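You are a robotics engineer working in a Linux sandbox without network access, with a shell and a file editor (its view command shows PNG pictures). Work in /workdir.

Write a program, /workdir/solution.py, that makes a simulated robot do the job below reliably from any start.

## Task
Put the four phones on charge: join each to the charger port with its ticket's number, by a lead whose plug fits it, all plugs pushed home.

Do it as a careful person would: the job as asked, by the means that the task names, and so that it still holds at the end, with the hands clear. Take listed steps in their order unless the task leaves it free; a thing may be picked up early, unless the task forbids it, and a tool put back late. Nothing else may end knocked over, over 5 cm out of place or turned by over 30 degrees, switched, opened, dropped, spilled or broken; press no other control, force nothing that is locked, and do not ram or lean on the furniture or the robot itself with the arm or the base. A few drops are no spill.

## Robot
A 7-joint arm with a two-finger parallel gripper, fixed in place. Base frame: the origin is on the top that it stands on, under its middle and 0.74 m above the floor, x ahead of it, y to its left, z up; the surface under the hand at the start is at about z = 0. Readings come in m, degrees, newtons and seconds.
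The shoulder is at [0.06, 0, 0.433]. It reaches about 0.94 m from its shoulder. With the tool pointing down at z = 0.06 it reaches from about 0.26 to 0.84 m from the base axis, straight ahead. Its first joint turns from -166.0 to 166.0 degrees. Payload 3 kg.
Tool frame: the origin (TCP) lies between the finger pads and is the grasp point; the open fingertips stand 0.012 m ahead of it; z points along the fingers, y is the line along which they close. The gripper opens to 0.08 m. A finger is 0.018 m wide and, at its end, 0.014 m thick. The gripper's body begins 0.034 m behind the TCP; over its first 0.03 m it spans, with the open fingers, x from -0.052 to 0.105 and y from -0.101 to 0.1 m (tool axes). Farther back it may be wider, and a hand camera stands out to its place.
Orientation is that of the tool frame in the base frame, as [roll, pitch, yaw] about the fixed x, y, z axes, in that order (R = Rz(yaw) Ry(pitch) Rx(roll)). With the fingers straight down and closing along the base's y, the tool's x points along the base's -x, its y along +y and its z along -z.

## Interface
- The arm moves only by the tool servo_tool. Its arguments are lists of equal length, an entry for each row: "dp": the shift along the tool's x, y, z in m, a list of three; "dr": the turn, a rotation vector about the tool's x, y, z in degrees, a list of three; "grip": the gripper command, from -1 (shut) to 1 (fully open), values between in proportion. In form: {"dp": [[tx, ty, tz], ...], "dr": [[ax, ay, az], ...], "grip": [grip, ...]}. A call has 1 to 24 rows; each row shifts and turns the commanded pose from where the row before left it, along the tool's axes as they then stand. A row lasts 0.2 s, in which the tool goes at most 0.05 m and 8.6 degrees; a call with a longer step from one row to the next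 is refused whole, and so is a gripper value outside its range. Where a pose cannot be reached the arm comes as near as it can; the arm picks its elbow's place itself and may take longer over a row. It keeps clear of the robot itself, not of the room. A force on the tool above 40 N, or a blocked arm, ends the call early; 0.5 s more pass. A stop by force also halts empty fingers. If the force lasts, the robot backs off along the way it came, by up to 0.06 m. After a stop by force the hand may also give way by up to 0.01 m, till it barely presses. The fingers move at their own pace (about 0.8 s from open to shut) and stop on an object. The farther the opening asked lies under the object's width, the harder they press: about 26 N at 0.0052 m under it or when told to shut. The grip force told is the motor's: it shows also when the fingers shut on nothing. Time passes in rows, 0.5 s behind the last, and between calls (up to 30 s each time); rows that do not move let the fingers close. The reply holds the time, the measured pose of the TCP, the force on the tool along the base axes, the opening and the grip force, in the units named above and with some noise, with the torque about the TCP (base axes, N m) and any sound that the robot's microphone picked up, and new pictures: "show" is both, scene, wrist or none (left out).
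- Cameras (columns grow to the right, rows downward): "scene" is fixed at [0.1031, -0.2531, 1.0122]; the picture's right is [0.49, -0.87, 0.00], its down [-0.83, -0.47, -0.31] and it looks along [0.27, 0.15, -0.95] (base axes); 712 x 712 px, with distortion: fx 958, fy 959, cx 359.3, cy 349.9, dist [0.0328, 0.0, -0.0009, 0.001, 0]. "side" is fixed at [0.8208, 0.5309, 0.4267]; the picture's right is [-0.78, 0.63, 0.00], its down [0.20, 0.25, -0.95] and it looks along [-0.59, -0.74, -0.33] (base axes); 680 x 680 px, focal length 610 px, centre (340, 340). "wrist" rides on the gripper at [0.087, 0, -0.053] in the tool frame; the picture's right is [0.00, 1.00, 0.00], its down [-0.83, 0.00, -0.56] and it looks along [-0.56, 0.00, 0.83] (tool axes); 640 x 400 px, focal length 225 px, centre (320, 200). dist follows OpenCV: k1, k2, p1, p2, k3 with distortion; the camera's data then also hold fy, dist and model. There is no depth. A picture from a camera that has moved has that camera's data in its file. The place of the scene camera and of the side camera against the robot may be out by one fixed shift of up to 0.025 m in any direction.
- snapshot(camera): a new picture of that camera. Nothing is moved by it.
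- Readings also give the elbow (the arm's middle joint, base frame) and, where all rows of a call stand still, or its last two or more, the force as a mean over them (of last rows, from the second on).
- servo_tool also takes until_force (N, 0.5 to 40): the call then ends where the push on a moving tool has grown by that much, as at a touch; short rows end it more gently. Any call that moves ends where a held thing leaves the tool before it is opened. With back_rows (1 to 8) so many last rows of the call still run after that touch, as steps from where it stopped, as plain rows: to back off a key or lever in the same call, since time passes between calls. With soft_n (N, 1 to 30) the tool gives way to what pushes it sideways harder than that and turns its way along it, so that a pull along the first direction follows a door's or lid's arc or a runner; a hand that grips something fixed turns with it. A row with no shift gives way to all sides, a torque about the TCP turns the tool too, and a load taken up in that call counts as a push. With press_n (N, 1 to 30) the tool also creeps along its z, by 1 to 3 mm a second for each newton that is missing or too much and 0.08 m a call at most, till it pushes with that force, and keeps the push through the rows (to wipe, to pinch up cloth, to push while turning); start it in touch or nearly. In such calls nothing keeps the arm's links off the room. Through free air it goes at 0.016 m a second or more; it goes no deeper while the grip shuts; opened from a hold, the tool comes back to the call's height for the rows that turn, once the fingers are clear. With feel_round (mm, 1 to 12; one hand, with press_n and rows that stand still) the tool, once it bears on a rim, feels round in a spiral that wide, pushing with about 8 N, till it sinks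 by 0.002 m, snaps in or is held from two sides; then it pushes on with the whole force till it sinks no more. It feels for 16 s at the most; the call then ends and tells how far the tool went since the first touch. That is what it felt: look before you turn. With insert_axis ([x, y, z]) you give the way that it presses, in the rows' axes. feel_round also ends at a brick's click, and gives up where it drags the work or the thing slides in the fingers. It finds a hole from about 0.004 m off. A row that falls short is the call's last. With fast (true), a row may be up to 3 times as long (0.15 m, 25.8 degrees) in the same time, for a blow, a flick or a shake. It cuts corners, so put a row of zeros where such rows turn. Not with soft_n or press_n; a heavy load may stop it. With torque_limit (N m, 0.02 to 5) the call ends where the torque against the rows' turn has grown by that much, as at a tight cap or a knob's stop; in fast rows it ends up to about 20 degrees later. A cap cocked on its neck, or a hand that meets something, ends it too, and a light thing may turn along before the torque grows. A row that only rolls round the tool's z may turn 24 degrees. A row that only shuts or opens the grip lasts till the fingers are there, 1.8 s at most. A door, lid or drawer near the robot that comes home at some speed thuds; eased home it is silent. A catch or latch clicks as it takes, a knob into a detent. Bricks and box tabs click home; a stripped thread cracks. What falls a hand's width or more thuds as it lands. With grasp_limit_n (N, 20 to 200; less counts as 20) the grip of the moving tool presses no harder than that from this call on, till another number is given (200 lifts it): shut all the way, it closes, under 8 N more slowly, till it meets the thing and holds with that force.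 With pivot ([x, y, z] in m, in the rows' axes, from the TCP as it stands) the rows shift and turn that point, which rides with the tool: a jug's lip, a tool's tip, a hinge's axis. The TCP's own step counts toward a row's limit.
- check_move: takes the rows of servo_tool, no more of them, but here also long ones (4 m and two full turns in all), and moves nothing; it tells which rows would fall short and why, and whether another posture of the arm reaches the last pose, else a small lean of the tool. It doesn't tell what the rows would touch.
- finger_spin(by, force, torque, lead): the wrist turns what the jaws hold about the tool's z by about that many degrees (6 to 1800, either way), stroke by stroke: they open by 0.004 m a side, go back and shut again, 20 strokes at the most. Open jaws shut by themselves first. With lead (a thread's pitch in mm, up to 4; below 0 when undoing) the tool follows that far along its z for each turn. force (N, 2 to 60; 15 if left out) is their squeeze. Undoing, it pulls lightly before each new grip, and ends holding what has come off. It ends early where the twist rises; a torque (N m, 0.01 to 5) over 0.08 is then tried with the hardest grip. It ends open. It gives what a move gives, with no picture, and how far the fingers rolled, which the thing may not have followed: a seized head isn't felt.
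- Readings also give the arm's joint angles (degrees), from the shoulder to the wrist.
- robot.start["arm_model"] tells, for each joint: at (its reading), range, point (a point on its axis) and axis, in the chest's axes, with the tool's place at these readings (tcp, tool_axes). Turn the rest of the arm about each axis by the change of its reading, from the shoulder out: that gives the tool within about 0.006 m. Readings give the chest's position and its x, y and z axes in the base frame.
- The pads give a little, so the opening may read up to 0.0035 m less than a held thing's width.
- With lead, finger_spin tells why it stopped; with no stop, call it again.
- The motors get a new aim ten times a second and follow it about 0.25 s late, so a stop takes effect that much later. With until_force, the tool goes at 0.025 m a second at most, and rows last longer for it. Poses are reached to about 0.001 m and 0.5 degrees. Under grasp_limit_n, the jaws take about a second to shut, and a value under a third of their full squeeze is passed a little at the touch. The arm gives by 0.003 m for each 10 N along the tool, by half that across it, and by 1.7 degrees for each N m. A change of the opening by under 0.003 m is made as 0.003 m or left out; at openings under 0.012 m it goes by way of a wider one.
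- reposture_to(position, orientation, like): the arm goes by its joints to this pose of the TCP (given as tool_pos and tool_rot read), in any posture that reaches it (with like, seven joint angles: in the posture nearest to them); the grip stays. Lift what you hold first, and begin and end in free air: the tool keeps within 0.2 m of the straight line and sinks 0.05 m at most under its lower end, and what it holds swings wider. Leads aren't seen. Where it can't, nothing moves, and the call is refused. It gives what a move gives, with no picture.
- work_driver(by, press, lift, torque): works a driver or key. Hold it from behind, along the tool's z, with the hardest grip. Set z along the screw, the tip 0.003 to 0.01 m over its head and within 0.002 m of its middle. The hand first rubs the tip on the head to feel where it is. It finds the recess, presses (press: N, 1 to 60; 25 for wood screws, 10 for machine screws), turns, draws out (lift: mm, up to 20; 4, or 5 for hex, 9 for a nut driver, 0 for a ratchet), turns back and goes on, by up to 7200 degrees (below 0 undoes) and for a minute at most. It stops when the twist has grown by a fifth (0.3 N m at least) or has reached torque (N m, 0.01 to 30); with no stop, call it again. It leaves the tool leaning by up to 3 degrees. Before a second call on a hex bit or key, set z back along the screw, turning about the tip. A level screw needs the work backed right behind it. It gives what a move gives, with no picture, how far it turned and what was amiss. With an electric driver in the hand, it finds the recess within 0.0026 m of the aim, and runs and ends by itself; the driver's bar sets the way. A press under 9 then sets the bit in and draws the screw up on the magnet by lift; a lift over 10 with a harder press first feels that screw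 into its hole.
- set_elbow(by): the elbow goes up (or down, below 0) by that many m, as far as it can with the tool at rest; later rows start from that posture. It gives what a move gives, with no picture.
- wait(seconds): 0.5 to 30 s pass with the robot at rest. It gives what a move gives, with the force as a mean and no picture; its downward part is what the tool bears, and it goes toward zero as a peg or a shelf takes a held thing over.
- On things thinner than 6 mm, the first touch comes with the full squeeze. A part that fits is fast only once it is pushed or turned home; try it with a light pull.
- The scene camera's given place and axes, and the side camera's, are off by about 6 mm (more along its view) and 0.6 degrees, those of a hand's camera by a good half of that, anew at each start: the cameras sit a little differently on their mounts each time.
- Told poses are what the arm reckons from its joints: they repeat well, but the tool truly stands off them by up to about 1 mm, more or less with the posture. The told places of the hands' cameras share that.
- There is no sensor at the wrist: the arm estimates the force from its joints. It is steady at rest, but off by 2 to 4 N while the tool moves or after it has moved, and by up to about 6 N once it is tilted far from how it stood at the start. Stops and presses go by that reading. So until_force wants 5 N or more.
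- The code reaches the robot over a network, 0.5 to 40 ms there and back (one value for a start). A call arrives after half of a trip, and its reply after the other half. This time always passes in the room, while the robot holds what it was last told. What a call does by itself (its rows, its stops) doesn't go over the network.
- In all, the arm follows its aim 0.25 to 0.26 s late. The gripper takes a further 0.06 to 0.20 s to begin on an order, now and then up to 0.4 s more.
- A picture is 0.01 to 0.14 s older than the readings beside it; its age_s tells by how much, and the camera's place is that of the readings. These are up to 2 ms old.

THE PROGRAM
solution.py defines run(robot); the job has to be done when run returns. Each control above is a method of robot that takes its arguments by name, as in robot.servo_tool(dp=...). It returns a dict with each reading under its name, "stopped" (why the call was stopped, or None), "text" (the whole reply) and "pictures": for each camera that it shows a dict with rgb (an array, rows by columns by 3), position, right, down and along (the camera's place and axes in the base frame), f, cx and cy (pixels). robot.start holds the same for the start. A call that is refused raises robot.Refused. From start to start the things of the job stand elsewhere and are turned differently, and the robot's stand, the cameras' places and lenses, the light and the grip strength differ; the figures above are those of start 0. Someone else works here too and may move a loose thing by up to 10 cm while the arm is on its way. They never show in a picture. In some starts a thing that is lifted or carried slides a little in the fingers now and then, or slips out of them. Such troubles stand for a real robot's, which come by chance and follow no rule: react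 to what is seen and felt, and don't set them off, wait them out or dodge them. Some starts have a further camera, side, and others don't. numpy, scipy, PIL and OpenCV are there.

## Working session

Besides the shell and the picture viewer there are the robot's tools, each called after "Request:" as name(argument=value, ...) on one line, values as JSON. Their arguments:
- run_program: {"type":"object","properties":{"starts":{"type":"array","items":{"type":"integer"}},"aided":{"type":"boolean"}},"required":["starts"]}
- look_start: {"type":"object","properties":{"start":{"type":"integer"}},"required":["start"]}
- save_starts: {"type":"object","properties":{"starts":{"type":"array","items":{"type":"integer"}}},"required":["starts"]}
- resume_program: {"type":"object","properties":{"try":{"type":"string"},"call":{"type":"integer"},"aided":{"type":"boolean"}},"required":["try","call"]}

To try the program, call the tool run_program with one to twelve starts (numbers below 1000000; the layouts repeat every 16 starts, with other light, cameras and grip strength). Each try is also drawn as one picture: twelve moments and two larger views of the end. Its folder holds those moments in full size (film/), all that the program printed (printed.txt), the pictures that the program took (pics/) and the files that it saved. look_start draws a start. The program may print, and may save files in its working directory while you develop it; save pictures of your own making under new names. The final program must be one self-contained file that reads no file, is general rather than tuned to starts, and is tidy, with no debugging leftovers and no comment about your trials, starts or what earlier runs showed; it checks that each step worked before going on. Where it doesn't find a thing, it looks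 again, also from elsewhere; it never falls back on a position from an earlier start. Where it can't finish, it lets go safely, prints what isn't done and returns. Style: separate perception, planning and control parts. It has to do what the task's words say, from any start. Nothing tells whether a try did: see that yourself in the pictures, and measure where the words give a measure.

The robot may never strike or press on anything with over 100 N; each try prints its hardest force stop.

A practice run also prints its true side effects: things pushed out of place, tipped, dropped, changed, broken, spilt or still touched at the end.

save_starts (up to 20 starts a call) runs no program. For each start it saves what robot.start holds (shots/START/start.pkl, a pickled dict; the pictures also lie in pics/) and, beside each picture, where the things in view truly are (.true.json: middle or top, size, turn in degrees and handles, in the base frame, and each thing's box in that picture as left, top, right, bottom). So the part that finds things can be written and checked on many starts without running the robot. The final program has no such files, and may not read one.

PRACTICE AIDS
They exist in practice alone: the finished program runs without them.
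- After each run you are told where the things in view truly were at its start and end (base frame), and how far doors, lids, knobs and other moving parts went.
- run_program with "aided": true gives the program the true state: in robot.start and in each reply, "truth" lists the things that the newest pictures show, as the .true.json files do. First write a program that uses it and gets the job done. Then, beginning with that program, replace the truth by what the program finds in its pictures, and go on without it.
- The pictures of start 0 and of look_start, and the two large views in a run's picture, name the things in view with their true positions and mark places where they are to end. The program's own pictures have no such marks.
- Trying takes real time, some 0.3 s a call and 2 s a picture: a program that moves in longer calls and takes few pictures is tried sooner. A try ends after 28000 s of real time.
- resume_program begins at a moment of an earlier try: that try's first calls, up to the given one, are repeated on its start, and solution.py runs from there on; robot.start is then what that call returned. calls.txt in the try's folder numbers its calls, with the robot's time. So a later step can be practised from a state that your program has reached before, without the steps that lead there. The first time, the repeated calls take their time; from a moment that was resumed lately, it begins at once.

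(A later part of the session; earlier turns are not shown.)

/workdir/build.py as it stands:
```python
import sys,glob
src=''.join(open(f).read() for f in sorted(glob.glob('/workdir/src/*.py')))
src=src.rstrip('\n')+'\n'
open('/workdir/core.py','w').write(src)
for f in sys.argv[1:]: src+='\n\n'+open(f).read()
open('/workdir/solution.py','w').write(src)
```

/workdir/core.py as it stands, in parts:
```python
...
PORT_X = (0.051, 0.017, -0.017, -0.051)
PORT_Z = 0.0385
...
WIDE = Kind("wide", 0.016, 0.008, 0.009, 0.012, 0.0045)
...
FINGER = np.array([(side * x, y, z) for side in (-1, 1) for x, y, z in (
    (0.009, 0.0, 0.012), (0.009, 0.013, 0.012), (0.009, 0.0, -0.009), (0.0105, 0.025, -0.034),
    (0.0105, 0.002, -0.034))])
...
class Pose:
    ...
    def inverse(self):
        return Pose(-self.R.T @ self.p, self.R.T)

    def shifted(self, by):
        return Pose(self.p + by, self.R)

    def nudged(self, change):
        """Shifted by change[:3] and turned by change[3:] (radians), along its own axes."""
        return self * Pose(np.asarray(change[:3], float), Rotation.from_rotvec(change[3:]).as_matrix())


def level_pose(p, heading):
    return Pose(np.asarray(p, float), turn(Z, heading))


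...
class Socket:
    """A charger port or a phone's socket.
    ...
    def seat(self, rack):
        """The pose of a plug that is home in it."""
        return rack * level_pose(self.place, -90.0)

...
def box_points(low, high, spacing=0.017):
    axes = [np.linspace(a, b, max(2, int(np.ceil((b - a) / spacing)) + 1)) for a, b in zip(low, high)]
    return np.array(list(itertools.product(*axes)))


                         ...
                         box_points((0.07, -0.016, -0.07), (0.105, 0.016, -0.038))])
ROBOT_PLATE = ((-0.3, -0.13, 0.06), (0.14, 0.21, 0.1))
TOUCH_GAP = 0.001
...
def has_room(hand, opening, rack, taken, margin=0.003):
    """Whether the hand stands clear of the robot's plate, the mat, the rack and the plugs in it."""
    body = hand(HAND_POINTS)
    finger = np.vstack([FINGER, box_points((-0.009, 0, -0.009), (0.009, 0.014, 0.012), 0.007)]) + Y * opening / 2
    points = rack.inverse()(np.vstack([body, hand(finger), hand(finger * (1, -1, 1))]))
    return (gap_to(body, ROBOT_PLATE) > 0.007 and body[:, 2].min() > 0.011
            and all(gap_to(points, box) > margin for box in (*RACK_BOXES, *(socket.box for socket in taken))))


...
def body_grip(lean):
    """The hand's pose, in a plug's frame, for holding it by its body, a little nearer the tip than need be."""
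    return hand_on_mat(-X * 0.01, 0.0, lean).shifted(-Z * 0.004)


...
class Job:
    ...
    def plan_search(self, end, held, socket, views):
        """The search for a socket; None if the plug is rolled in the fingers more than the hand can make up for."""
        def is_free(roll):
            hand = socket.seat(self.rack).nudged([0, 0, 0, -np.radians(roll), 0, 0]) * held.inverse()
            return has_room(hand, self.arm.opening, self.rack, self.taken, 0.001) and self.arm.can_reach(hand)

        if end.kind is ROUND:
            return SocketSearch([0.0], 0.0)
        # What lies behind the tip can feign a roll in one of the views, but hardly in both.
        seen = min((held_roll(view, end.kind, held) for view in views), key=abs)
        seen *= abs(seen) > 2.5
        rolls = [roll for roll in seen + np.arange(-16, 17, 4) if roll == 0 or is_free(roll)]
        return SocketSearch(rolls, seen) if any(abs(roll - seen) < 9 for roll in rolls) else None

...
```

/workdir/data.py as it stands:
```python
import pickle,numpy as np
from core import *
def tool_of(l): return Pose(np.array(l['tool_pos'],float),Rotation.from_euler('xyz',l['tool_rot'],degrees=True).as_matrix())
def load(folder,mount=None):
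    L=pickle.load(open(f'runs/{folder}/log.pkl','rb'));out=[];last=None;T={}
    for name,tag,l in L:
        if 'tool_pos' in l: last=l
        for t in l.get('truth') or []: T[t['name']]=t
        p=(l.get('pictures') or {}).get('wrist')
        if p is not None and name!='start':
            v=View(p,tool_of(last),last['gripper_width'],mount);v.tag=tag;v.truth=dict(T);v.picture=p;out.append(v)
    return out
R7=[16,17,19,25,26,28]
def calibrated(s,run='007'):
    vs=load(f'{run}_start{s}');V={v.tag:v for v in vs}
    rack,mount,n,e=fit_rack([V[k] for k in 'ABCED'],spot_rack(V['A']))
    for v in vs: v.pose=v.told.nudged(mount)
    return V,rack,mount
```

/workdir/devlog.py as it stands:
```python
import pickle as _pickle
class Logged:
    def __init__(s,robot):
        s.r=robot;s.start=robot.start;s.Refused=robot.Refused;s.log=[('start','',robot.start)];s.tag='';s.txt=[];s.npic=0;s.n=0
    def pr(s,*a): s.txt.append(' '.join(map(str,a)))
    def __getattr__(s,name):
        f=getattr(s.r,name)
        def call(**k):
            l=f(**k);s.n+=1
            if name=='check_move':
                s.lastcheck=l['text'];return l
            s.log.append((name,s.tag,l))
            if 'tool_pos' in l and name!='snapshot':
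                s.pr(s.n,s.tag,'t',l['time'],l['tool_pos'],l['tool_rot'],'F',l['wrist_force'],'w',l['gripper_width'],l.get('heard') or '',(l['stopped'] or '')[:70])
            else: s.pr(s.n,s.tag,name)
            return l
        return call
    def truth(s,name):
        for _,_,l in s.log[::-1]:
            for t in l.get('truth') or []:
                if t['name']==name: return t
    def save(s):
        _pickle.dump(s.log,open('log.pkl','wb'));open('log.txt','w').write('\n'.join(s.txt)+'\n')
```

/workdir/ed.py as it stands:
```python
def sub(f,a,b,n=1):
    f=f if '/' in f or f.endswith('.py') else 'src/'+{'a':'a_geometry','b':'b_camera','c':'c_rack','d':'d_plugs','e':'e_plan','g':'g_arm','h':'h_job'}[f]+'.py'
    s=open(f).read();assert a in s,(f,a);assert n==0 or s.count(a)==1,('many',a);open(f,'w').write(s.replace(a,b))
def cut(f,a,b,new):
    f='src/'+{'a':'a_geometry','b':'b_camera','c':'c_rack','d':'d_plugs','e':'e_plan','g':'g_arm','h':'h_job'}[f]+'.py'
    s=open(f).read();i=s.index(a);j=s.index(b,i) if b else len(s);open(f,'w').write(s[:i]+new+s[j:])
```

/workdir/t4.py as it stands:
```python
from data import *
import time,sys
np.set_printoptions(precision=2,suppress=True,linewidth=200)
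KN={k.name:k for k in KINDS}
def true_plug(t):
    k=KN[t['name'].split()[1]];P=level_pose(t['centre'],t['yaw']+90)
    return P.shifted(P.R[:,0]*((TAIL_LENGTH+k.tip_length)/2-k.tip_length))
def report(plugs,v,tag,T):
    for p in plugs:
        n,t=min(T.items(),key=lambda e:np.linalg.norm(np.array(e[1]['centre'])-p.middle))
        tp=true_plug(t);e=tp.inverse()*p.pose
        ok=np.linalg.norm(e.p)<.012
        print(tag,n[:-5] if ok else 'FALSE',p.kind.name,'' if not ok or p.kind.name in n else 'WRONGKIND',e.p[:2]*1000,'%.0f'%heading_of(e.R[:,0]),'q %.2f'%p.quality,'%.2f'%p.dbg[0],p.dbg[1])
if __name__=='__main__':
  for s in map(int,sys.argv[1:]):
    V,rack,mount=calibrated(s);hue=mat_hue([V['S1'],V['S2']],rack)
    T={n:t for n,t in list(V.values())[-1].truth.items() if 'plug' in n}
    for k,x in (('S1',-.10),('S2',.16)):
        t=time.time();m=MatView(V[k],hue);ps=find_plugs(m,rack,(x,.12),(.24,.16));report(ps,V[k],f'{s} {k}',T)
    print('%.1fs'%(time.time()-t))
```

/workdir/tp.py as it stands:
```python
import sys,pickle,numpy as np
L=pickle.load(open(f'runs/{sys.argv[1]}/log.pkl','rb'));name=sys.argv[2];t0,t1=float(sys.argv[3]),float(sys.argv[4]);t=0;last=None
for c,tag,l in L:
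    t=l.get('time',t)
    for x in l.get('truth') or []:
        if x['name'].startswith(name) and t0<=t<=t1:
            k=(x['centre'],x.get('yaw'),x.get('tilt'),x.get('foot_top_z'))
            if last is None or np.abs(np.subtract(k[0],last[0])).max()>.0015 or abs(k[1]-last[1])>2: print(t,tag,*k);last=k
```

```bash
cd /workdir; for f in runs/027*; do echo $f $(awk '/<< touch_mat/{t=$4} /<< take/{ if ($0 ~ /at -1[679],/) printf "%.1f ", t*1000}' $f/log.txt); done; awk '$1>=128 && $1<=140' runs/027_start105/log.txt | cut -c1-190 | head -20; export OMP_NUM_THREADS=1; python3 tp.py 027_start105 'orange wide' 140 200
```

```text
runs/027_start101 0.7 0.7 0.3 0.3 0.6 1.0 0.7 0.8
runs/027_start104 0.2 0.2 0.3 0.5 0.3 0.2 0.1 0.1
runs/027_start105 0.4 0.3 0.4 0.5 0.4 0.2 0.6 0.5 0.9
runs/027_start106 0.1 -0.0 0.1 0.1 -0.0 0.2 0.6 0.4 0.4 -0.0
runs/027_start109 0.6 0.6 0.6 0.5 0.5 0.5 0.5 0.6 0.7
runs/027_start114 0.5 0.4 0.5 0.2 0.2 0.4 0.4 0.2
runs/027_start116 0.5 0.4 0.6 0.5 0.2 0.8 0.5 0.8
runs/027_start118 0.2 -0.0 0.1 -0.1 -0.0 0.3 0.1 -0.1 -0.2
runs/027_start123 0.1 0.2 0.1 0.2 0.3 0.1 -0.0 0.1 0.1
runs/027_start128 0.4 0.2 0.5 0.1 0.4 0.5 0.1 0.1 -0.1
runs/027_start96 0.4 0.6 0.4 0.5 0.3 0.4 0.4 0.5 0.4
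runs/027_start99 0.4 0.4 0.4 0.5 0.5 0.4 0.3 0.5
128 take t 156.3 [0.2592, 0.0123, 0.0431] [-179.9, -7.9, -127.8] F [0.1, 0.6, -0.3] w 0.0233  
129 touch_mat t 157.2 [0.2573, 0.0131, 0.0198] [180.0, -7.9, -128.3] F [0.3, 1.3, 1.4] w 0.0233  
130 touch_mat t 160.3 [0.2578, 0.0128, 0.0135] [180.0, -7.9, -128.3] F [-0.4, 0.1, 0.5] w 0.0233  stopped in row 13: the force on the tool changed by as much as was ask
131 take t 161.1 [0.2579, 0.0127, 0.0145] [180.0, -7.9, -128.3] F [0.2, -0.2, 0.4] w 0.0233  
132 take t 162.0 [0.2579, 0.0127, 0.0145] [180.0, -7.9, -128.3] F [0.1, -0.1, 0.5] w 0.0149  
133 advance t 163.3 [0.2674, 0.025, 0.0544] [180.0, -8.0, -128.3] F [-0.5, 1.1, -0.4] w 0.0149  
135 carry t 166.0 [0.4577, 0.0153, 0.0617] [180.0, -8.1, -89.8] F [-0.8, 1.8, 0.2] w 0.0149  
136 carry snapshot
137 carry t 167.0 [0.4563, -0.0089, 0.0612] [179.9, -8.0, -89.9] F [1.1, 1.9, 1.2] w 0.0149  
138 carry snapshot
140.0 tow [0.255, 0.01, 0.005] 146.0 86 [-0.001, 0.011]
141.7 tow [0.256, 0.008, 0.005] 141.0 86 [-0.001, 0.011]
163.3 advance [0.264, 0.021, 0.045] 142.0 86 [0.039, 0.05]
166.0 carry [0.457, 0.01, 0.05] 180.0 88 [0.045, 0.056]
167.0 carry [0.456, -0.015, 0.05] 180.0 88 [0.045, 0.055]
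168.7 plug_in [0.46, -0.037, 0.037] 180.0 88 [0.032, 0.043]
171.0 plug_in [0.46, -0.044, 0.037] 180.0 88 [0.032, 0.042]
171.9 plug_in [0.457, -0.042, 0.037] 180.0 88 [0.032, 0.042]
173.6 plug_in [0.457, -0.045, 0.038] 180.0 87 [0.032, 0.043]
174.5 plug_in [0.458, -0.042, 0.037] -180.0 87 [0.032, 0.043]
176.2 plug_in [0.457, -0.045, 0.037] -180.0 87 [0.032, 0.043]
177.2 plug_in [0.457, -0.042, 0.038] -180.0 87 [0.033, 0.043]
178.8 plug_in [0.457, -0.045, 0.039] -180.0 90 [0.035, 0.044]
179.7 plug_in [0.458, -0.042, 0.038] -180.0 90 [0.033, 0.042]
181.1 plug_in [0.457, -0.045, 0.038] -180.0 92 [0.033, 0.043]
182.0 plug_in [0.457, -0.041, 0.037] -180.0 93 [0.031, 0.042]
183.6 plug_in [0.457, -0.045, 0.037] -180.0 95 [0.031, 0.043]
184.5 plug_in [0.457, -0.042, 0.036] -180.0 95 [0.03, 0.042]
186.4 plug_in [0.457, -0.046, 0.037] -180.0 96 [0.03, 0.043]
189.1 plug_in [0.457, -0.042, 0.037] 180.0 96 [0.03, 0.044]
190.9 plug_in [0.457, -0.046, 0.037] 180.0 96 [0.03, 0.044]
192.6 plug_in [0.457, -0.046, 0.037] -180.0 96 [0.03, 0.044]
193.7 plug_in [0.46, -0.042, 0.036] -180.0 96 [0.03, 0.043]
195.3 plug_in [0.46, -0.045, 0.036] -180.0 96 [0.029, 0.043]
196.2 plug_in [0.456, -0.042, 0.037] -180.0 96 [0.03, 0.044]
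198.2 plug_in [0.457, -0.046, 0.037] -180.0 96 [0.03, 0.044]
```

```bash
cd /workdir; export OMP_NUM_THREADS=1; cat > e2.py <<'E'
from ed import *
sub('e','''    finger = np.vstack([FINGER, box_points((-0.009, 0, -0.009), (0.009, 0.014, 0.012), 0.007)]) + Y * opening / 2
''','''    finger = FINGER_POINTS + Y * opening / 2
''')
sub('e','''ROBOT_PLATE =''','''FINGER_POINTS = np.linspace(box_points((-0.009, 0.0, 0.012), (0.009, 0.014, 0.012), 0.007),
                            box_points((-0.0105, 0.002, -0.034), (0.0105, 0.016, -0.034), 0.007) * (1, 1.55, 1),
                            10).reshape(-1, 3)
ROBOT_PLATE =''')
sub('h','np.arange(-16, 17, 4)','np.arange(-12, 13, 4)')
E
python3 e2.py; python3 build.py devlog.py dev.py; cat > t52.py <<'E'
from t4 import *
print(FINGER_POINTS.shape,FINGER_POINTS[-12:].round(4))
rack=level_pose((.44,.135,0),0)
S=[Socket('p',WIDE,np.array([x,0,PORT_Z])) for x in PORT_X]
for lean in(8,20,32):
  held=body_grip(lean).shifted(-X*.004).inverse()
  print(lean,[r for r in range(-30,31,2) if has_room(S[1].seat(rack).nudged([0,0,0,np.radians(r),0,0])*held.inverse(),.0149,rack,[S[0],S[2]],.001)],[r for r in range(-30,31,2) if has_room(S[1].seat(rack).nudged([0,0,0,np.radians(r),0,0])*held.inverse(),.0149,rack,[],.001)])
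E
python3 t52.py
```

```text
(240, 3) [[ 0.    0.   -0.03]
 [ 0.    0.   -0.03]
 [ 0.    0.01 -0.03]
 [ 0.    0.01 -0.03]
 [ 0.    0.02 -0.03]
 [ 0.    0.02 -0.03]
 [ 0.01  0.   -0.03]
 [ 0.01  0.   -0.03]
 [ 0.01  0.01 -0.03]
 [ 0.01  0.01 -0.03]
 [ 0.01  0.02 -0.03]
 [ 0.01  0.02 -0.03]]
8 [-10, -8, -6, -4, -2, 0, 2, 4, 6, 8, 10] [-22, -20, -18, -16, -14, -12, -10, -8, -6, -4, -2, 0, 2, 4, 6, 8, 10, 12, 14, 16, 18, 20, 22]
20 [-8, -6, -4, -2, 0, 2, 4, 6, 8] [-30, -28, -26, -24, -22, -20, -18, -16, -14, -12, -10, -8, -6, -4, -2, 0, 2, 4, 6, 8, 10, 12, 14, 16, 18, 20, 22, 24, 26, 28, 30]
32 [-6, -4, -2, 0, 2, 4, 6] [-30, -28, -26, -24, -22, -20, -18, -16, -14, -12, -10, -8, -6, -4, -2, 0, 2, 4, 6, 8, 10, 12, 14, 16, 18, 20, 22, 24, 26, 28, 30]
```

```bash
cd /workdir; export OMP_NUM_THREADS=1; cat > e2.py <<'E'
from ed import *
cut('e','FINGER_POINTS = ','ROBOT_PLATE =','''FINGER_POINTS = np.array([(x, share * np.interp(z, (-0.034, 0.012), (0.025, 0.014)), z) for x in (-0.009, 0.0, 0.009)
                          for share in (0.0, 0.5, 1.0) for z in np.linspace(-0.034, 0.012, 10)])
''')
E
python3 e2.py; python3 build.py devlog.py dev.py; python3 t52.py | tail -3
```

```text
8 [-8, -6, -4, -2, 0, 2, 4, 6, 8] [-22, -20, -18, -16, -14, -12, -10, -8, -6, -4, -2, 0, 2, 4, 6, 8, 10, 12, 14, 16, 18, 20, 22]
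20 [-8, -6, -4, -2, 0, 2, 4, 6, 8] [-30, -28, -26, -24, -22, -20, -18, -16, -14, -12, -10, -8, -6, -4, -2, 0, 2, 4, 6, 8, 10, 12, 14, 16, 18, 20, 22, 24, 26, 28, 30]
32 [-6, -4, -2, 0, 2, 4, 6] [-30, -28, -26, -24, -22, -20, -18, -16, -14, -12, -10, -8, -6, -4, -2, 0, 2, 4, 6, 8, 10, 12, 14, 16, 18, 20, 22, 24, 26, 28, 30]
```

Request:
run_program(starts=[130,131,133,135,137,138,140,141,142,143,144,145], aided=true)

```text
start 130: the program ran to its end; ended at 421 s after 333 calls; force stops 1, the hardest at 40 N; side effects: none; picture: runs/028_start130/film.png
truly, at the start (base frame, m): black charging lead middle [0.661, -0.332, 0.002]; black wide plug middle [0.538, -0.338, 0.004], turned 106.0 degrees; black round plug middle [0.551, -0.392, 0.004], turned 106.0 degrees; white charging lead middle [0.547, -0.266, 0.002]; white wide plug middle [0.434, -0.313, 0.004], turned 126.0 degrees; white flat plug middle [0.468, -0.358, 0.004], turned 126.0 degrees; grey charging lead middle [0.479, -0.164, 0.002]; grey wide plug middle [0.376, -0.232, 0.004], turned 110.0 degrees; grey round plug middle [0.354, -0.18, 0.004], turned 110.0 degrees; orange charging lead middle [0.398, -0.009, 0.002]; orange wide plug middle [0.294, -0.074, 0.004], turned 109.0 degrees; orange flat plug middle [0.277, -0.021, 0.004], turned 109.0 degrees; red customer phone middle [0.178, -0.278, 0.035], turned 135.0 degrees; blue customer phone middle [0.345, -0.445, 0.035], turned 135.0 degrees; white customer phone middle [0.113, -0.231, 0.035], turned 135.0 degrees; black customer phone middle [0.391, -0.51, 0.035], turned 135.0 degrees
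truly, at the end (base frame, m): black charging lead middle [0.444, -0.284, 0.017]; black wide plug middle [0.345, -0.35, 0.039], turned 135.0 degrees; black round plug middle [0.39, -0.399, 0.035], turned 135.0 degrees; white charging lead middle [0.447, -0.299, 0.018]; white wide plug middle [0.297, -0.301, 0.039], turned 135.0 degrees; white flat plug middle [0.449, -0.452, 0.035], turned 135.0 degrees; grey charging lead middle [0.346, -0.19, 0.017]; grey wide plug middle [0.273, -0.277, 0.039], turned 135.0 degrees; grey round plug middle [0.224, -0.232, 0.035], turned 135.0 degrees; orange charging lead middle [0.316, -0.169, 0.018]; orange wide plug middle [0.321, -0.326, 0.039], turned 135.0 degrees; orange flat plug middle [0.17, -0.174, 0.035], turned 135.0 degrees; black customer phone middle [0.391, -0.51, 0.035], turned 135.0 degrees; blue customer phone middle [0.344, -0.445, 0.035], turned 135.0 degrees; red customer phone middle [0.178, -0.278, 0.035], turned 135.0 degrees
All four phones are joined to their ports.

start 131: the program ran to its end; ended at 641 s after 480 calls; force stops 1, the hardest at 40 N; side effects: none; picture: runs/028_start131/film.png
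truly, at the start (base frame, m): black charging lead middle [0.617, 0.203, 0.002]; black wide plug middle [0.661, 0.088, 0.004], turned -146.0 degrees; black round plug middle [0.709, 0.117, 0.004], turned -146.0 degrees; white charging lead middle [0.429, 0.323, 0.002]; white wide plug middle [0.406, 0.202, 0.004], turned -177.0 degrees; white flat plug middle [0.462, 0.206, 0.004], turned -177.0 degrees; grey charging lead middle [0.327, 0.284, 0.003]; grey wide plug middle [0.304, 0.163, 0.004], turned 156.0 degrees; grey round plug middle [0.252, 0.184, 0.004], turned 156.0 degrees; orange charging lead middle [0.32, 0.349, 0.002]; orange wide plug middle [0.302, 0.227, 0.004], turned 158.0 degrees; orange flat plug middle [0.25, 0.249, 0.004], turned 158.0 degrees
truly, at the end (base frame, m): black charging lead middle [0.454, 0.21, 0.018]; black wide plug middle [0.441, 0.097, 0.04], turned -180.0 degrees; black round plug middle [0.508, 0.094, 0.035], turned 180.0 degrees; white charging lead middle [0.469, 0.203, 0.016]; white wide plug middle [0.373, 0.097, 0.039], turned 180.0 degrees; white flat plug middle [0.585, 0.098, 0.035], turned -175.0 degrees; grey charging lead middle [0.313, 0.206, 0.018]; grey wide plug middle [0.339, 0.097, 0.039], turned 180.0 degrees; grey round plug middle [0.272, 0.094, 0.035], turned -180.0 degrees; orange charging lead middle [0.304, 0.204, 0.016]; orange wide plug middle [0.407, 0.097, 0.039], turned -180.0 degrees; orange flat plug middle [0.194, 0.097, 0.035], turned 180.0 degrees; black customer phone middle [0.587, 0.016, 0.035], turned -180.0 degrees; blue customer phone middle [0.508, 0.029, 0.035], turned 180.0 degrees; red customer phone middle [0.272, 0.029, 0.035], turned 180.0 degrees
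All four phones are joined to their ports.

start 133: the program ran to its end; ended at 578 s after 449 calls; force stops 0; side effects: none; picture: runs/028_start133/film.png
truly, at the start (base frame, m): black charging lead middle [0.558, 0.118, 0.003]; black wide plug middle [0.584, -0.002, 0.004], turned -155.0 degrees; black round plug middle [0.635, 0.02, 0.004], turned -154.0 degrees; white charging lead middle [0.526, 0.15, 0.003]; white wide plug middle [0.438, 0.068, 0.004], turned 152.0 degrees; white flat plug middle [0.488, 0.031, 0.004], turned 146.0 degrees; grey charging lead middle [0.287, 0.101, 0.002]; grey wide plug middle [0.313, -0.018, 0.004], turned 178.0 degrees; grey round plug middle [0.257, -0.022, 0.004], turned 179.0 degrees; orange charging lead middle [0.275, 0.161, 0.003]; orange wide plug middle [0.3, 0.042, 0.004], turned -175.0 degrees; orange flat plug middle [0.245, 0.042, 0.004], turned 178.0 degrees
truly, at the end (base frame, m): black charging lead middle [0.512, 0.063, 0.018]; black wide plug middle [0.491, -0.054, 0.039], turned -180.0 degrees; black round plug middle [0.558, -0.056, 0.035], turned 180.0 degrees; white charging lead middle [0.527, 0.054, 0.016]; white wide plug middle [0.423, -0.053, 0.039], turned 180.0 degrees; white flat plug middle [0.636, -0.052, 0.034], turned -176.0 degrees; grey charging lead middle [0.356, 0.063, 0.016]; grey wide plug middle [0.389, -0.053, 0.039], turned 180.0 degrees; grey round plug middle [0.322, -0.056, 0.035], turned -180.0 degrees; orange charging lead middle [0.35, 0.055, 0.019]; orange wide plug middle [0.457, -0.053, 0.039], turned -180.0 degrees; orange flat plug middle [0.243, -0.053, 0.035], turned -180.0 degrees; black customer phone middle [0.637, -0.134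, 0.035], turned -180.0 degrees; blue customer phone middle [0.558, -0.121, 0.035], turned 180.0 degrees; red customer phone middle [0.322, -0.121, 0.035], turned -180.0 degrees
All four phones are joined to their ports.

start 135: the program ran to its end; ended at 369 s after 310 calls; force stops 0; side effects: none; picture: runs/028_start135/film.png
truly, at the start (base frame, m): black charging lead middle [0.71, 0.314, 0.002]; black wide plug middle [0.677, 0.196, 0.004], turned 178.0 degrees; black round plug middle [0.733, 0.191, 0.004], turned 178.0 degrees; white charging lead middle [0.516, 0.332, 0.002]; white wide plug middle [0.444, 0.233, 0.004], turned 157.0 degrees; white flat plug middle [0.495, 0.212, 0.004], turned 157.0 degrees; grey charging lead middle [0.35, 0.38, 0.002]; grey wide plug middle [0.393, 0.264, 0.004], turned -173.0 degrees; grey round plug middle [0.337, 0.255, 0.004], turned -173.0 degrees; orange charging lead middle [0.262, 0.424, 0.002]; orange wide plug middle [0.274, 0.302, 0.004], turned 173.0 degrees; orange flat plug middle [0.219, 0.31, 0.004], turned 173.0 degrees; white customer phone middle [0.243, 0.066, 0.035], turned 180.0 degrees; red customer phone middle [0.322, 0.079, 0.035], turned 180.0 degrees
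truly, at the end (base frame, m): black charging lead middle [0.513, 0.263, 0.018]; black wide plug middle [0.491, 0.146, 0.039], turned -180.0 degrees; black round plug middle [0.558, 0.144, 0.035], turned 180.0 degrees; white charging lead middle [0.528, 0.254, 0.018]; white wide plug middle [0.423, 0.147, 0.039], turned 180.0 degrees; white flat plug middle [0.637, 0.147, 0.035], turned -180.0 degrees; grey charging lead middle [0.363, 0.263, 0.017]; grey wide plug middle [0.389, 0.147, 0.039], turned -180.0 degrees; grey round plug middle [0.322, 0.144, 0.035], turned 180.0 degrees; orange charging lead middle [0.348, 0.255, 0.02]; orange wide plug middle [0.457, 0.147, 0.039], turned -180.0 degrees; orange flat plug middle [0.243, 0.147, 0.035], turned 180.0 degrees; black customer phone middle [0.637, 0.066, 0.035], turned -180.0 degrees; blue customer phone middle [0.558, 0.079, 0.035], turned -180.0 degrees; red customer phone middle [0.322, 0.079, 0.035], turned 180.0 degrees
All four phones are joined to their ports.

start 137: the program ran to its end; ended at 468 s after 377 calls; force stops 0; side effects: none; picture: runs/028_start137/film.png
truly, at the start (base frame, m): black charging lead middle [0.668, 0.078, 0.002]; black wide plug middle [0.704, -0.04, 0.004], turned -150.0 degrees; black round plug middle [0.753, -0.014, 0.004], turned -150.0 degrees; white charging lead middle [0.471, 0.14, 0.002]; white wide plug middle [0.461, 0.018, 0.004], turned -173.0 degrees; white flat plug middle [0.516, 0.027, 0.004], turned -171.0 degrees; grey charging lead middle [0.446, 0.144, 0.002]; grey wide plug middle [0.416, 0.025, 0.004], turned 154.0 degrees; grey round plug middle [0.365, 0.048, 0.004], turned 153.0 degrees; orange charging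 lead middle [0.204, 0.097, 0.002]; orange wide plug middle [0.231, -0.023, 0.004], turned 179.0 degrees; orange flat plug middle [0.175, -0.021, 0.004], turned 179.0 degrees
truly, at the end (base frame, m): black charging lead middle [0.513, 0.063, 0.018]; black wide plug middle [0.491, -0.053, 0.039], turned -180.0 degrees; black round plug middle [0.558, -0.056, 0.035], turned 180.0 degrees; white charging lead middle [0.525, 0.054, 0.017]; white wide plug middle [0.423, -0.053, 0.039], turned 180.0 degrees; white flat plug middle [0.637, -0.053, 0.035], turned -180.0 degrees; grey charging lead middle [0.369, 0.062, 0.016]; grey wide plug middle [0.389, -0.053, 0.039], turned 180.0 degrees; grey round plug middle [0.322, -0.056, 0.035], turned 180.0 degrees; orange charging lead middle [0.351, 0.054, 0.019]; orange wide plug middle [0.457, -0.053, 0.039], turned -180.0 degrees; orange flat plug middle [0.243, -0.053, 0.035], turned 180.0 degrees; black customer phone middle [0.637, -0.134, 0.035], turned -180.0 degrees; blue customer phone middle [0.558, -0.121, 0.035], turned -180.0 degrees; red customer phone middle [0.322, -0.121, 0.035], turned 180.0 degrees
All four phones are joined to their ports.

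start 138: the program ran to its end; ended at 587 s after 469 calls; force stops 1, the hardest at 40 N; side effects: none; picture: runs/028_start138/film.png
truly, at the start (base frame, m): black charging lead middle [0.578, -0.152, 0.002]; black wide plug middle [0.529, -0.265, 0.005], turned 170.0 degrees; black round plug middle [0.584, -0.278, 0.004], turned 170.0 degrees; white charging lead middle [0.531, -0.183, 0.003]; white wide plug middle [0.432, -0.242, 0.004], turned 144.0 degrees; white flat plug middle [0.464, -0.292, 0.004], turned 135.0 degrees; grey charging lead middle [0.363, -0.079, 0.003]; grey wide plug middle [0.256, -0.137, 0.004], turned 105.0 degrees; grey round plug middle [0.239, -0.084, 0.004], turned 105.0 degrees; orange charging lead middle [0.451, 0.051, -0.002]; orange wide plug middle [0.375, -0.045, 0.004], turned 129.0 degrees; orange flat plug middle [0.341, 0.0, 0.004], turned 129.0 degrees; blue customer phone middle [0.345, -0.374, 0.035], turned 135.0 degrees; black customer phone middle [0.391, -0.439, 0.035], turned 135.0 degrees; red customer phone middle [0.178, -0.207, 0.035], turned 135.0 degrees; white customer phone middle [0.112, -0.16, 0.035], turned 135.0 degrees
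truly, at the end (base frame, m): black charging lead middle [0.451, -0.22, 0.017]; black wide plug middle [0.345, -0.279, 0.039], turned 135.0 degrees; black round plug middle [0.39, -0.328, 0.035], turned 135.0 degrees; white charging lead middle [0.446, -0.228, 0.016]; white wide plug middle [0.297, -0.231, 0.039], turned 135.0 degrees; white flat plug middle [0.449, -0.381, 0.034], turned 135.0 degrees; grey charging lead middle [0.341, -0.113, 0.017]; grey wide plug middle [0.273, -0.207, 0.039], turned 135.0 degrees; grey round plug middle [0.223, -0.161, 0.035], turned 135.0 degrees; orange charging lead middle [0.319, -0.101, 0.017]; orange wide plug middle [0.321, -0.255, 0.039], turned 135.0 degrees; orange flat plug middle [0.17, -0.103, 0.035], turned 135.0 degrees; black customer phone middle [0.391, -0.439, 0.035], turned 135.0 degrees; blue customer phone middle [0.344, -0.374, 0.035], turned 135.0 degrees; red customer phone middle [0.177, -0.207, 0.035], turned 135.0 degrees
All four phones are joined to their ports.

start 140: the program ran to its end; ended at 397 s after 319 calls; force stops 0; side effects: none; picture: runs/028_start140/film.png
truly, at the start (base frame, m): black charging lead middle [0.619, -0.304, 0.002]; black wide plug middle [0.496, -0.306, 0.004], turned 104.0 degrees; black round plug middle [0.508, -0.361, 0.004], turned 104.0 degrees; white charging lead middle [0.464, -0.138, 0.002]; white wide plug middle [0.38, -0.228, 0.004], turned 150.0 degrees; white flat plug middle [0.429, -0.255, 0.004], turned 150.0 degrees; grey charging lead middle [0.406, -0.049, 0.002]; grey wide plug middle [0.343, -0.155, 0.004], turned 136.0 degrees; grey round plug middle [0.301, -0.118, 0.004], turned 136.0 degrees; orange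 charging lead middle [0.327, 0.007, 0.002]; orange wide plug middle [0.251, -0.089, 0.004], turned 128.0 degrees; orange flat plug middle [0.217, -0.044, 0.004], turned 128.0 degrees; blue customer phone middle [0.345, -0.374, 0.035], turned 135.0 degrees; black customer phone middle [0.391, -0.439, 0.035], turned 135.0 degrees; red customer phone middle [0.178, -0.207, 0.035], turned 135.0 degrees; white customer phone middle [0.112, -0.16, 0.035], turned 135.0 degrees
truly, at the end (base frame, m): black charging lead middle [0.443, -0.212, 0.018]; black wide plug middle [0.345, -0.279, 0.039], turned 135.0 degrees; black round plug middle [0.39, -0.328, 0.035], turned 135.0 degrees; white charging lead middle [0.447, -0.229, 0.017]; white wide plug middle [0.297, -0.231, 0.039], turned 135.0 degrees; white flat plug middle [0.449, -0.382, 0.035], turned 135.0 degrees; grey charging lead middle [0.343, -0.114, 0.017]; grey wide plug middle [0.273, -0.207, 0.039], turned 135.0 degrees; grey round plug middle [0.223, -0.161, 0.035], turned 135.0 degrees; orange charging lead middle [0.319, -0.101, 0.019]; orange wide plug middle [0.321, -0.255, 0.039], turned 135.0 degrees; orange flat plug middle [0.17, -0.103, 0.035], turned 135.0 degrees; black customer phone middle [0.391, -0.439, 0.035], turned 135.0 degrees; blue customer phone middle [0.344, -0.374, 0.035], turned 135.0 degrees; red customer phone middle [0.178, -0.208, 0.035], turned 135.0 degrees
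All four phones are joined to their ports.

start 141: the program ran to its end; ended at 468 s after 367 calls; force stops 0; side effects: none; picture: runs/028_start141/film.png
truly, at the start (base frame, m): black charging lead middle [0.637, 0.441, 0.0]; black wide plug middle [0.602, 0.323, 0.004], turned 176.0 degrees; black round plug middle [0.658, 0.317, 0.004], turned 176.0 degrees; white charging lead middle [0.489, 0.313, 0.002]; white wide plug middle [0.516, 0.193, 0.004], turned -154.0 degrees; white flat plug middle [0.565, 0.219, 0.004], turned -154.0 degrees; grey charging lead middle [0.449, 0.357, 0.003]; grey wide plug middle [0.442, 0.235, 0.004], turned 166.0 degrees; grey round plug middle [0.386, 0.247, 0.004], turned 165.0 degrees; orange charging lead middle [0.123, 0.293, 0.002]; orange wide plug middle [0.216, 0.212, 0.004], turned -144.0 degrees; orange flat plug middle [0.169, 0.18, 0.004], turned -144.0 degrees; red customer phone middle [0.322, 0.079, 0.035], turned 180.0 degrees; blue customer phone middle [0.558, 0.079, 0.035], turned 180.0 degrees; white customer phone middle [0.243, 0.066, 0.035], turned 180.0 degrees; black customer phone middle [0.637, 0.066, 0.035], turned 180.0 degrees
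truly, at the end (base frame, m): black charging lead middle [0.512, 0.263, 0.018]; black wide plug middle [0.491, 0.147, 0.039], turned -180.0 degrees; black round plug middle [0.557, 0.144, 0.035], turned -180.0 degrees; white charging lead middle [0.527, 0.254, 0.017]; white wide plug middle [0.423, 0.147, 0.039], turned 180.0 degrees; white flat plug middle [0.636, 0.147, 0.035], turned -180.0 degrees; grey charging lead middle [0.367, 0.263, 0.016]; grey wide plug middle [0.389, 0.147, 0.039], turned 180.0 degrees; grey round plug middle [0.322, 0.144, 0.035], turned 180.0 degrees; orange charging lead middle [0.35, 0.254, 0.018]; orange wide plug middle [0.457, 0.147, 0.039], turned -180.0 degrees; orange flat plug middle [0.244, 0.147, 0.035], turned 180.0 degrees; black customer phone middle [0.637, 0.066, 0.035], turned -180.0 degrees; blue customer phone middle [0.558, 0.079, 0.035], turned -180.0 degrees; red customer phone middle [0.322, 0.079, 0.035], turned -180.0 degrees
All four phones are joined to their ports.

start 142: the program ran to its end; ended at 374 s after 309 calls; force stops 0; side effects: none; picture: runs/028_start142/film.png
truly, at the start (base frame, m): black charging lead middle [0.668, -0.437, 0.002]; black wide plug middle [0.545, -0.432, 0.004], turned 101.0 degrees; black round plug middle [0.553, -0.487, 0.004], turned 101.0 degrees; white charging lead middle [0.537, -0.149, 0.002]; white wide plug middle [0.431, -0.212, 0.004], turned 134.0 degrees; white flat plug middle [0.471, -0.252, 0.004], turned 134.0 degrees; grey charging lead middle [0.357, -0.052, 0.003]; grey wide plug middle [0.289, -0.153, 0.004], turned 134.0 degrees; grey round plug middle [0.248, -0.115, 0.004], turned 134.0 degrees; orange charging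 lead middle [0.424, -0.021, 0.002]; orange wide plug middle [0.362, -0.128, 0.004], turned 136.0 degrees; orange flat plug middle [0.323, -0.088, 0.004], turned 136.0 degrees; red customer phone middle [0.213, -0.242, 0.035], turned 135.0 degrees; blue customer phone middle [0.38, -0.409, 0.035], turned 135.0 degrees; white customer phone middle [0.148, -0.196, 0.035], turned 135.0 degrees; black customer phone middle [0.427, -0.474, 0.035], turned 135.0 degrees
truly, at the end (base frame, m): black charging lead middle [0.478, -0.247, 0.018]; black wide plug middle [0.38, -0.314, 0.039], turned 135.0 degrees; black round plug middle [0.426, -0.364, 0.035], turned 135.0 degrees; white charging lead middle [0.483, -0.264, 0.017]; white wide plug middle [0.332, -0.266, 0.038], turned 135.0 degrees; white flat plug middle [0.484, -0.417, 0.035], turned 135.0 degrees; grey charging lead middle [0.373, -0.142, 0.017]; grey wide plug middle [0.308, -0.242, 0.039], turned 135.0 degrees; grey round plug middle [0.259, -0.196, 0.035], turned 135.0 degrees; orange charging lead middle [0.356, -0.137, 0.017]; orange wide plug middle [0.356, -0.29, 0.039], turned 135.0 degrees; orange flat plug middle [0.206, -0.139, 0.035], turned 135.0 degrees; black customer phone middle [0.426, -0.475, 0.035], turned 135.0 degrees; blue customer phone middle [0.38, -0.41, 0.035], turned 135.0 degrees; red customer phone middle [0.213, -0.243, 0.035], turned 135.0 degrees
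All four phones are joined to their ports.

start 143: the program ran to its end; ended at 706 s after 550 calls; force stops 0; side effects: none; picture: runs/028_start143/film.png
truly, at the start (base frame, m): black charging lead middle [0.58, 0.31, 0.002]; black wide plug middle [0.575, 0.187, 0.004], turned -169.0 degrees; black round plug middle [0.63, 0.195, 0.004], turned -169.0 degrees; white charging lead middle [0.475, 0.326, 0.002]; white wide plug middle [0.461, 0.204, 0.004], turned -174.0 degrees; white flat plug middle [0.516, 0.212, 0.004], turned -174.0 degrees; grey charging lead middle [0.348, 0.262, 0.002]; grey wide plug middle [0.32, 0.142, 0.004], turned 153.0 degrees; grey round plug middle [0.269, 0.166, 0.004], turned 153.0 degrees; orange charging lead middle [0.253, 0.358, 0.002]; orange wide plug middle [0.299, 0.244, 0.004], turned -171.0 degrees; orange flat plug middle [0.243, 0.237, 0.004], turned -171.0 degrees; blue customer phone middle [0.558, 0.029, 0.035], turned 180.0 degrees; black customer phone middle [0.637, 0.016, 0.035], turned 180.0 degrees; red customer phone middle [0.322, 0.029, 0.035], turned 180.0 degrees; white customer phone middle [0.243, 0.016, 0.035], turned 180.0 degrees
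truly, at the end (base frame, m): black charging lead middle [0.532, 0.213, 0.016]; black wide plug middle [0.491, 0.097, 0.039], turned 180.0 degrees; black round plug middle [0.559, 0.094, 0.035], turned 180.0 degrees; white charging lead middle [0.529, 0.204, 0.018]; white wide plug middle [0.423, 0.097, 0.039], turned 180.0 degrees; white flat plug middle [0.638, 0.098, 0.036], turned -180.0 degrees; grey charging lead middle [0.372, 0.212, 0.017]; grey wide plug middle [0.389, 0.097, 0.039], turned 180.0 degrees; grey round plug middle [0.323, 0.094, 0.035], turned 180.0 degrees; orange charging lead middle [0.346, 0.204, 0.019]; orange wide plug middle [0.457, 0.096, 0.039], turned -180.0 degrees; orange flat plug middle [0.244, 0.097, 0.035], turned 180.0 degrees; black customer phone middle [0.637, 0.016, 0.035], turned 180.0 degrees; blue customer phone middle [0.558, 0.029, 0.035], turned 180.0 degrees; red customer phone middle [0.323, 0.029, 0.035], turned 180.0 degrees
All four phones are joined to their ports.

start 144: the program ran to its end; ended at 408 s after 333 calls; force stops 1, the hardest at 40 N; side effects: none; picture: runs/028_start144/film.png
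truly, at the start (base frame, m): black charging lead middle [0.655, -0.286, 0.002]; black wide plug middle [0.534, -0.306, 0.004], turned 112.0 degrees; black round plug middle [0.553, -0.359, 0.004], turned 112.0 degrees; white charging lead middle [0.533, -0.089, 0.003]; white wide plug middle [0.467, -0.193, 0.004], turned 159.0 degrees; white flat plug middle [0.52, -0.21, 0.004], turned 159.0 degrees; grey charging lead middle [0.528, -0.054, 0.003]; grey wide plug middle [0.434, -0.148, 0.005], turned 122.0 degrees; grey round plug middle [0.416, -0.084, 0.004], turned 130.0 degrees; orange charging lead middle [0.289, 0.096, 0.002]; orange wide plug middle [0.265, -0.024, 0.004], turned 155.0 degrees; orange flat plug middle [0.214, 0.001, 0.004], turned 155.0 degrees; blue customer phone middle [0.38, -0.339, 0.035], turned 135.0 degrees; black customer phone middle [0.427, -0.404, 0.035], turned 135.0 degrees; red customer phone middle [0.213, -0.172, 0.035], turned 135.0 degrees
truly, at the end (base frame, m): black charging lead middle [0.479, -0.177, 0.018]; black wide plug middle [0.38, -0.244, 0.039], turned 135.0 degrees; black round plug middle [0.425, -0.293, 0.035], turned 135.0 degrees; white charging lead middle [0.466, -0.184, 0.017]; white wide plug middle [0.332, -0.195, 0.039], turned 135.0 degrees; white flat plug middle [0.484, -0.346, 0.035], turned 135.0 degrees; grey charging lead middle [0.379, -0.082, 0.017]; grey wide plug middle [0.308, -0.171, 0.039], turned 135.0 degrees; grey round plug middle [0.259, -0.126, 0.035], turned 135.0 degrees; orange charging lead middle [0.358, -0.068, 0.019]; orange wide plug middle [0.356, -0.219, 0.039], turned 135.0 degrees; orange flat plug middle [0.205, -0.067, 0.035], turned 135.0 degrees; black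 customer phone middle [0.426, -0.404, 0.035], turned 135.0 degrees; blue customer phone middle [0.38, -0.339, 0.035], turned 135.0 degrees; red customer phone middle [0.213, -0.172, 0.035], turned 135.0 degrees
All four phones are joined to their ports.

start 145: the program ran to its end; ended at 547 s after 420 calls; force stops 0; side effects: none; picture: runs/028_start145/film.png
truly, at the start (base frame, m): black charging lead middle [0.578, 0.412, 0.002]; black wide plug middle [0.573, 0.289, 0.004], turned -169.0 degrees; black round plug middle [0.629, 0.298, 0.004], turned -169.0 degrees; white charging lead middle [0.415, 0.368, 0.004]; white wide plug middle [0.444, 0.245, 0.005], turned -158.0 degrees; white flat plug middle [0.488, 0.275, 0.004], turned -155.0 degrees; grey charging lead middle [0.418, 0.305, 0.002]; grey wide plug middle [0.392, 0.186, 0.004], turned 154.0 degrees; grey round plug middle [0.339, 0.206, 0.004], turned 157.0 degrees; orange charging lead middle [0.229, 0.306, 0.002]; orange wide plug middle [0.222, 0.183, 0.004], turned 164.0 degrees; orange flat plug middle [0.168, 0.2, 0.004], turned 164.0 degrees; blue customer phone middle [0.558, 0.079, 0.035], turned 180.0 degrees; red customer phone middle [0.322, 0.079, 0.035], turned 180.0 degrees; black customer phone middle [0.637, 0.066, 0.035], turned -180.0 degrees; white customer phone middle [0.243, 0.066, 0.035], turned -180.0 degrees
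truly, at the end (base frame, m): black charging lead middle [0.512, 0.263, 0.018]; black wide plug middle [0.491, 0.147, 0.039], turned -180.0 degrees; black round plug middle [0.558, 0.144, 0.035], turned -180.0 degrees; white charging lead middle [0.524, 0.253, 0.017]; white wide plug middle [0.423, 0.147, 0.039], turned 180.0 degrees; white flat plug middle [0.636, 0.147, 0.035], turned -180.0 degrees; grey charging lead middle [0.383, 0.259, 0.017]; grey wide plug middle [0.389, 0.147, 0.039], turned 180.0 degrees; grey round plug middle [0.323, 0.144, 0.035], turned 180.0 degrees; orange charging lead middle [0.35, 0.254, 0.018]; orange wide plug middle [0.457, 0.147, 0.039], turned -180.0 degrees; orange flat plug middle [0.243, 0.147, 0.035], turned 180.0 degrees; black customer phone middle [0.636, 0.066, 0.035], turned -180.0 degrees; blue customer phone middle [0.558, 0.079, 0.035], turned -180.0 degrees; red customer phone middle [0.323, 0.079, 0.035], turned 180.0 degrees
All four phones are joined to their ports.
```

```bash
cd /workdir && ls && wc -l src/*.py && ls runs | tail -30
```

```text
ba1.py
ba2.py
build.py
camlib.py
core.py
cv.py
data.py
dbg
dev.py
devlog.py
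e1.py
e2.py
ed.py
hp.py
hr.py
ins.py
ins2.py
jam.py
jn.py
m3.py
mont.py
pics
resume_state.py
rs.py
runs
shots
sm.py
solution.py
src
src_v10
src_v13
src_v14
src_v18
src_v23
src_v26
start0
t1.py
t10.py
t11.py
t12.py
t13.py
t14.py
t15.py
t16.py
t17.py
t18.py
t19.py
t2.py
t20.py
t21.py
t22.py
t23.py
t24.py
t25.py
t26.py
t27.py
t28.py
t29.py
t3.py
t30.py
t31.py
t32.py
t33.py
t34.py
t35.py
t36.py
t37.py
t38.py
t39.py
t4.py
t40.py
t41.py
t42.py
t43.py
t44.py
t45.py
t46.py
t47.py
t48.py
t49.py
t5.py
t50.py
t51.py
t52.py
t6.py
t7.py
t8.py
t9.py
tp.py
tr.py
truthlib.py
vw.py
vw2.py
x1.py
x10.py
x11.py
x2.py
x3.py
x4.py
x5.py
x6.py
x7.py
x8.py
x9.py
xbase.py
  136 src/a_geometry.py
   73 src/b_camera.py
  192 src/c_rack.py
  231 src/d_plugs.py
  476 src/e_plan.py
  106 src/g_arm.py
  596 src/h_job.py
 1810 total
026_start109
026_start110
026_start112
026_start113
026_start128
026_start99
027_start101
027_start104
027_start105
027_start106
027_start109
027_start114
027_start116
027_start118
027_start123
027_start128
027_start96
027_start99
028_start130
028_start131
028_start133
028_start135
028_start137
028_start138
028_start140
028_start141
028_start142
028_start143
028_start144
028_start145
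```

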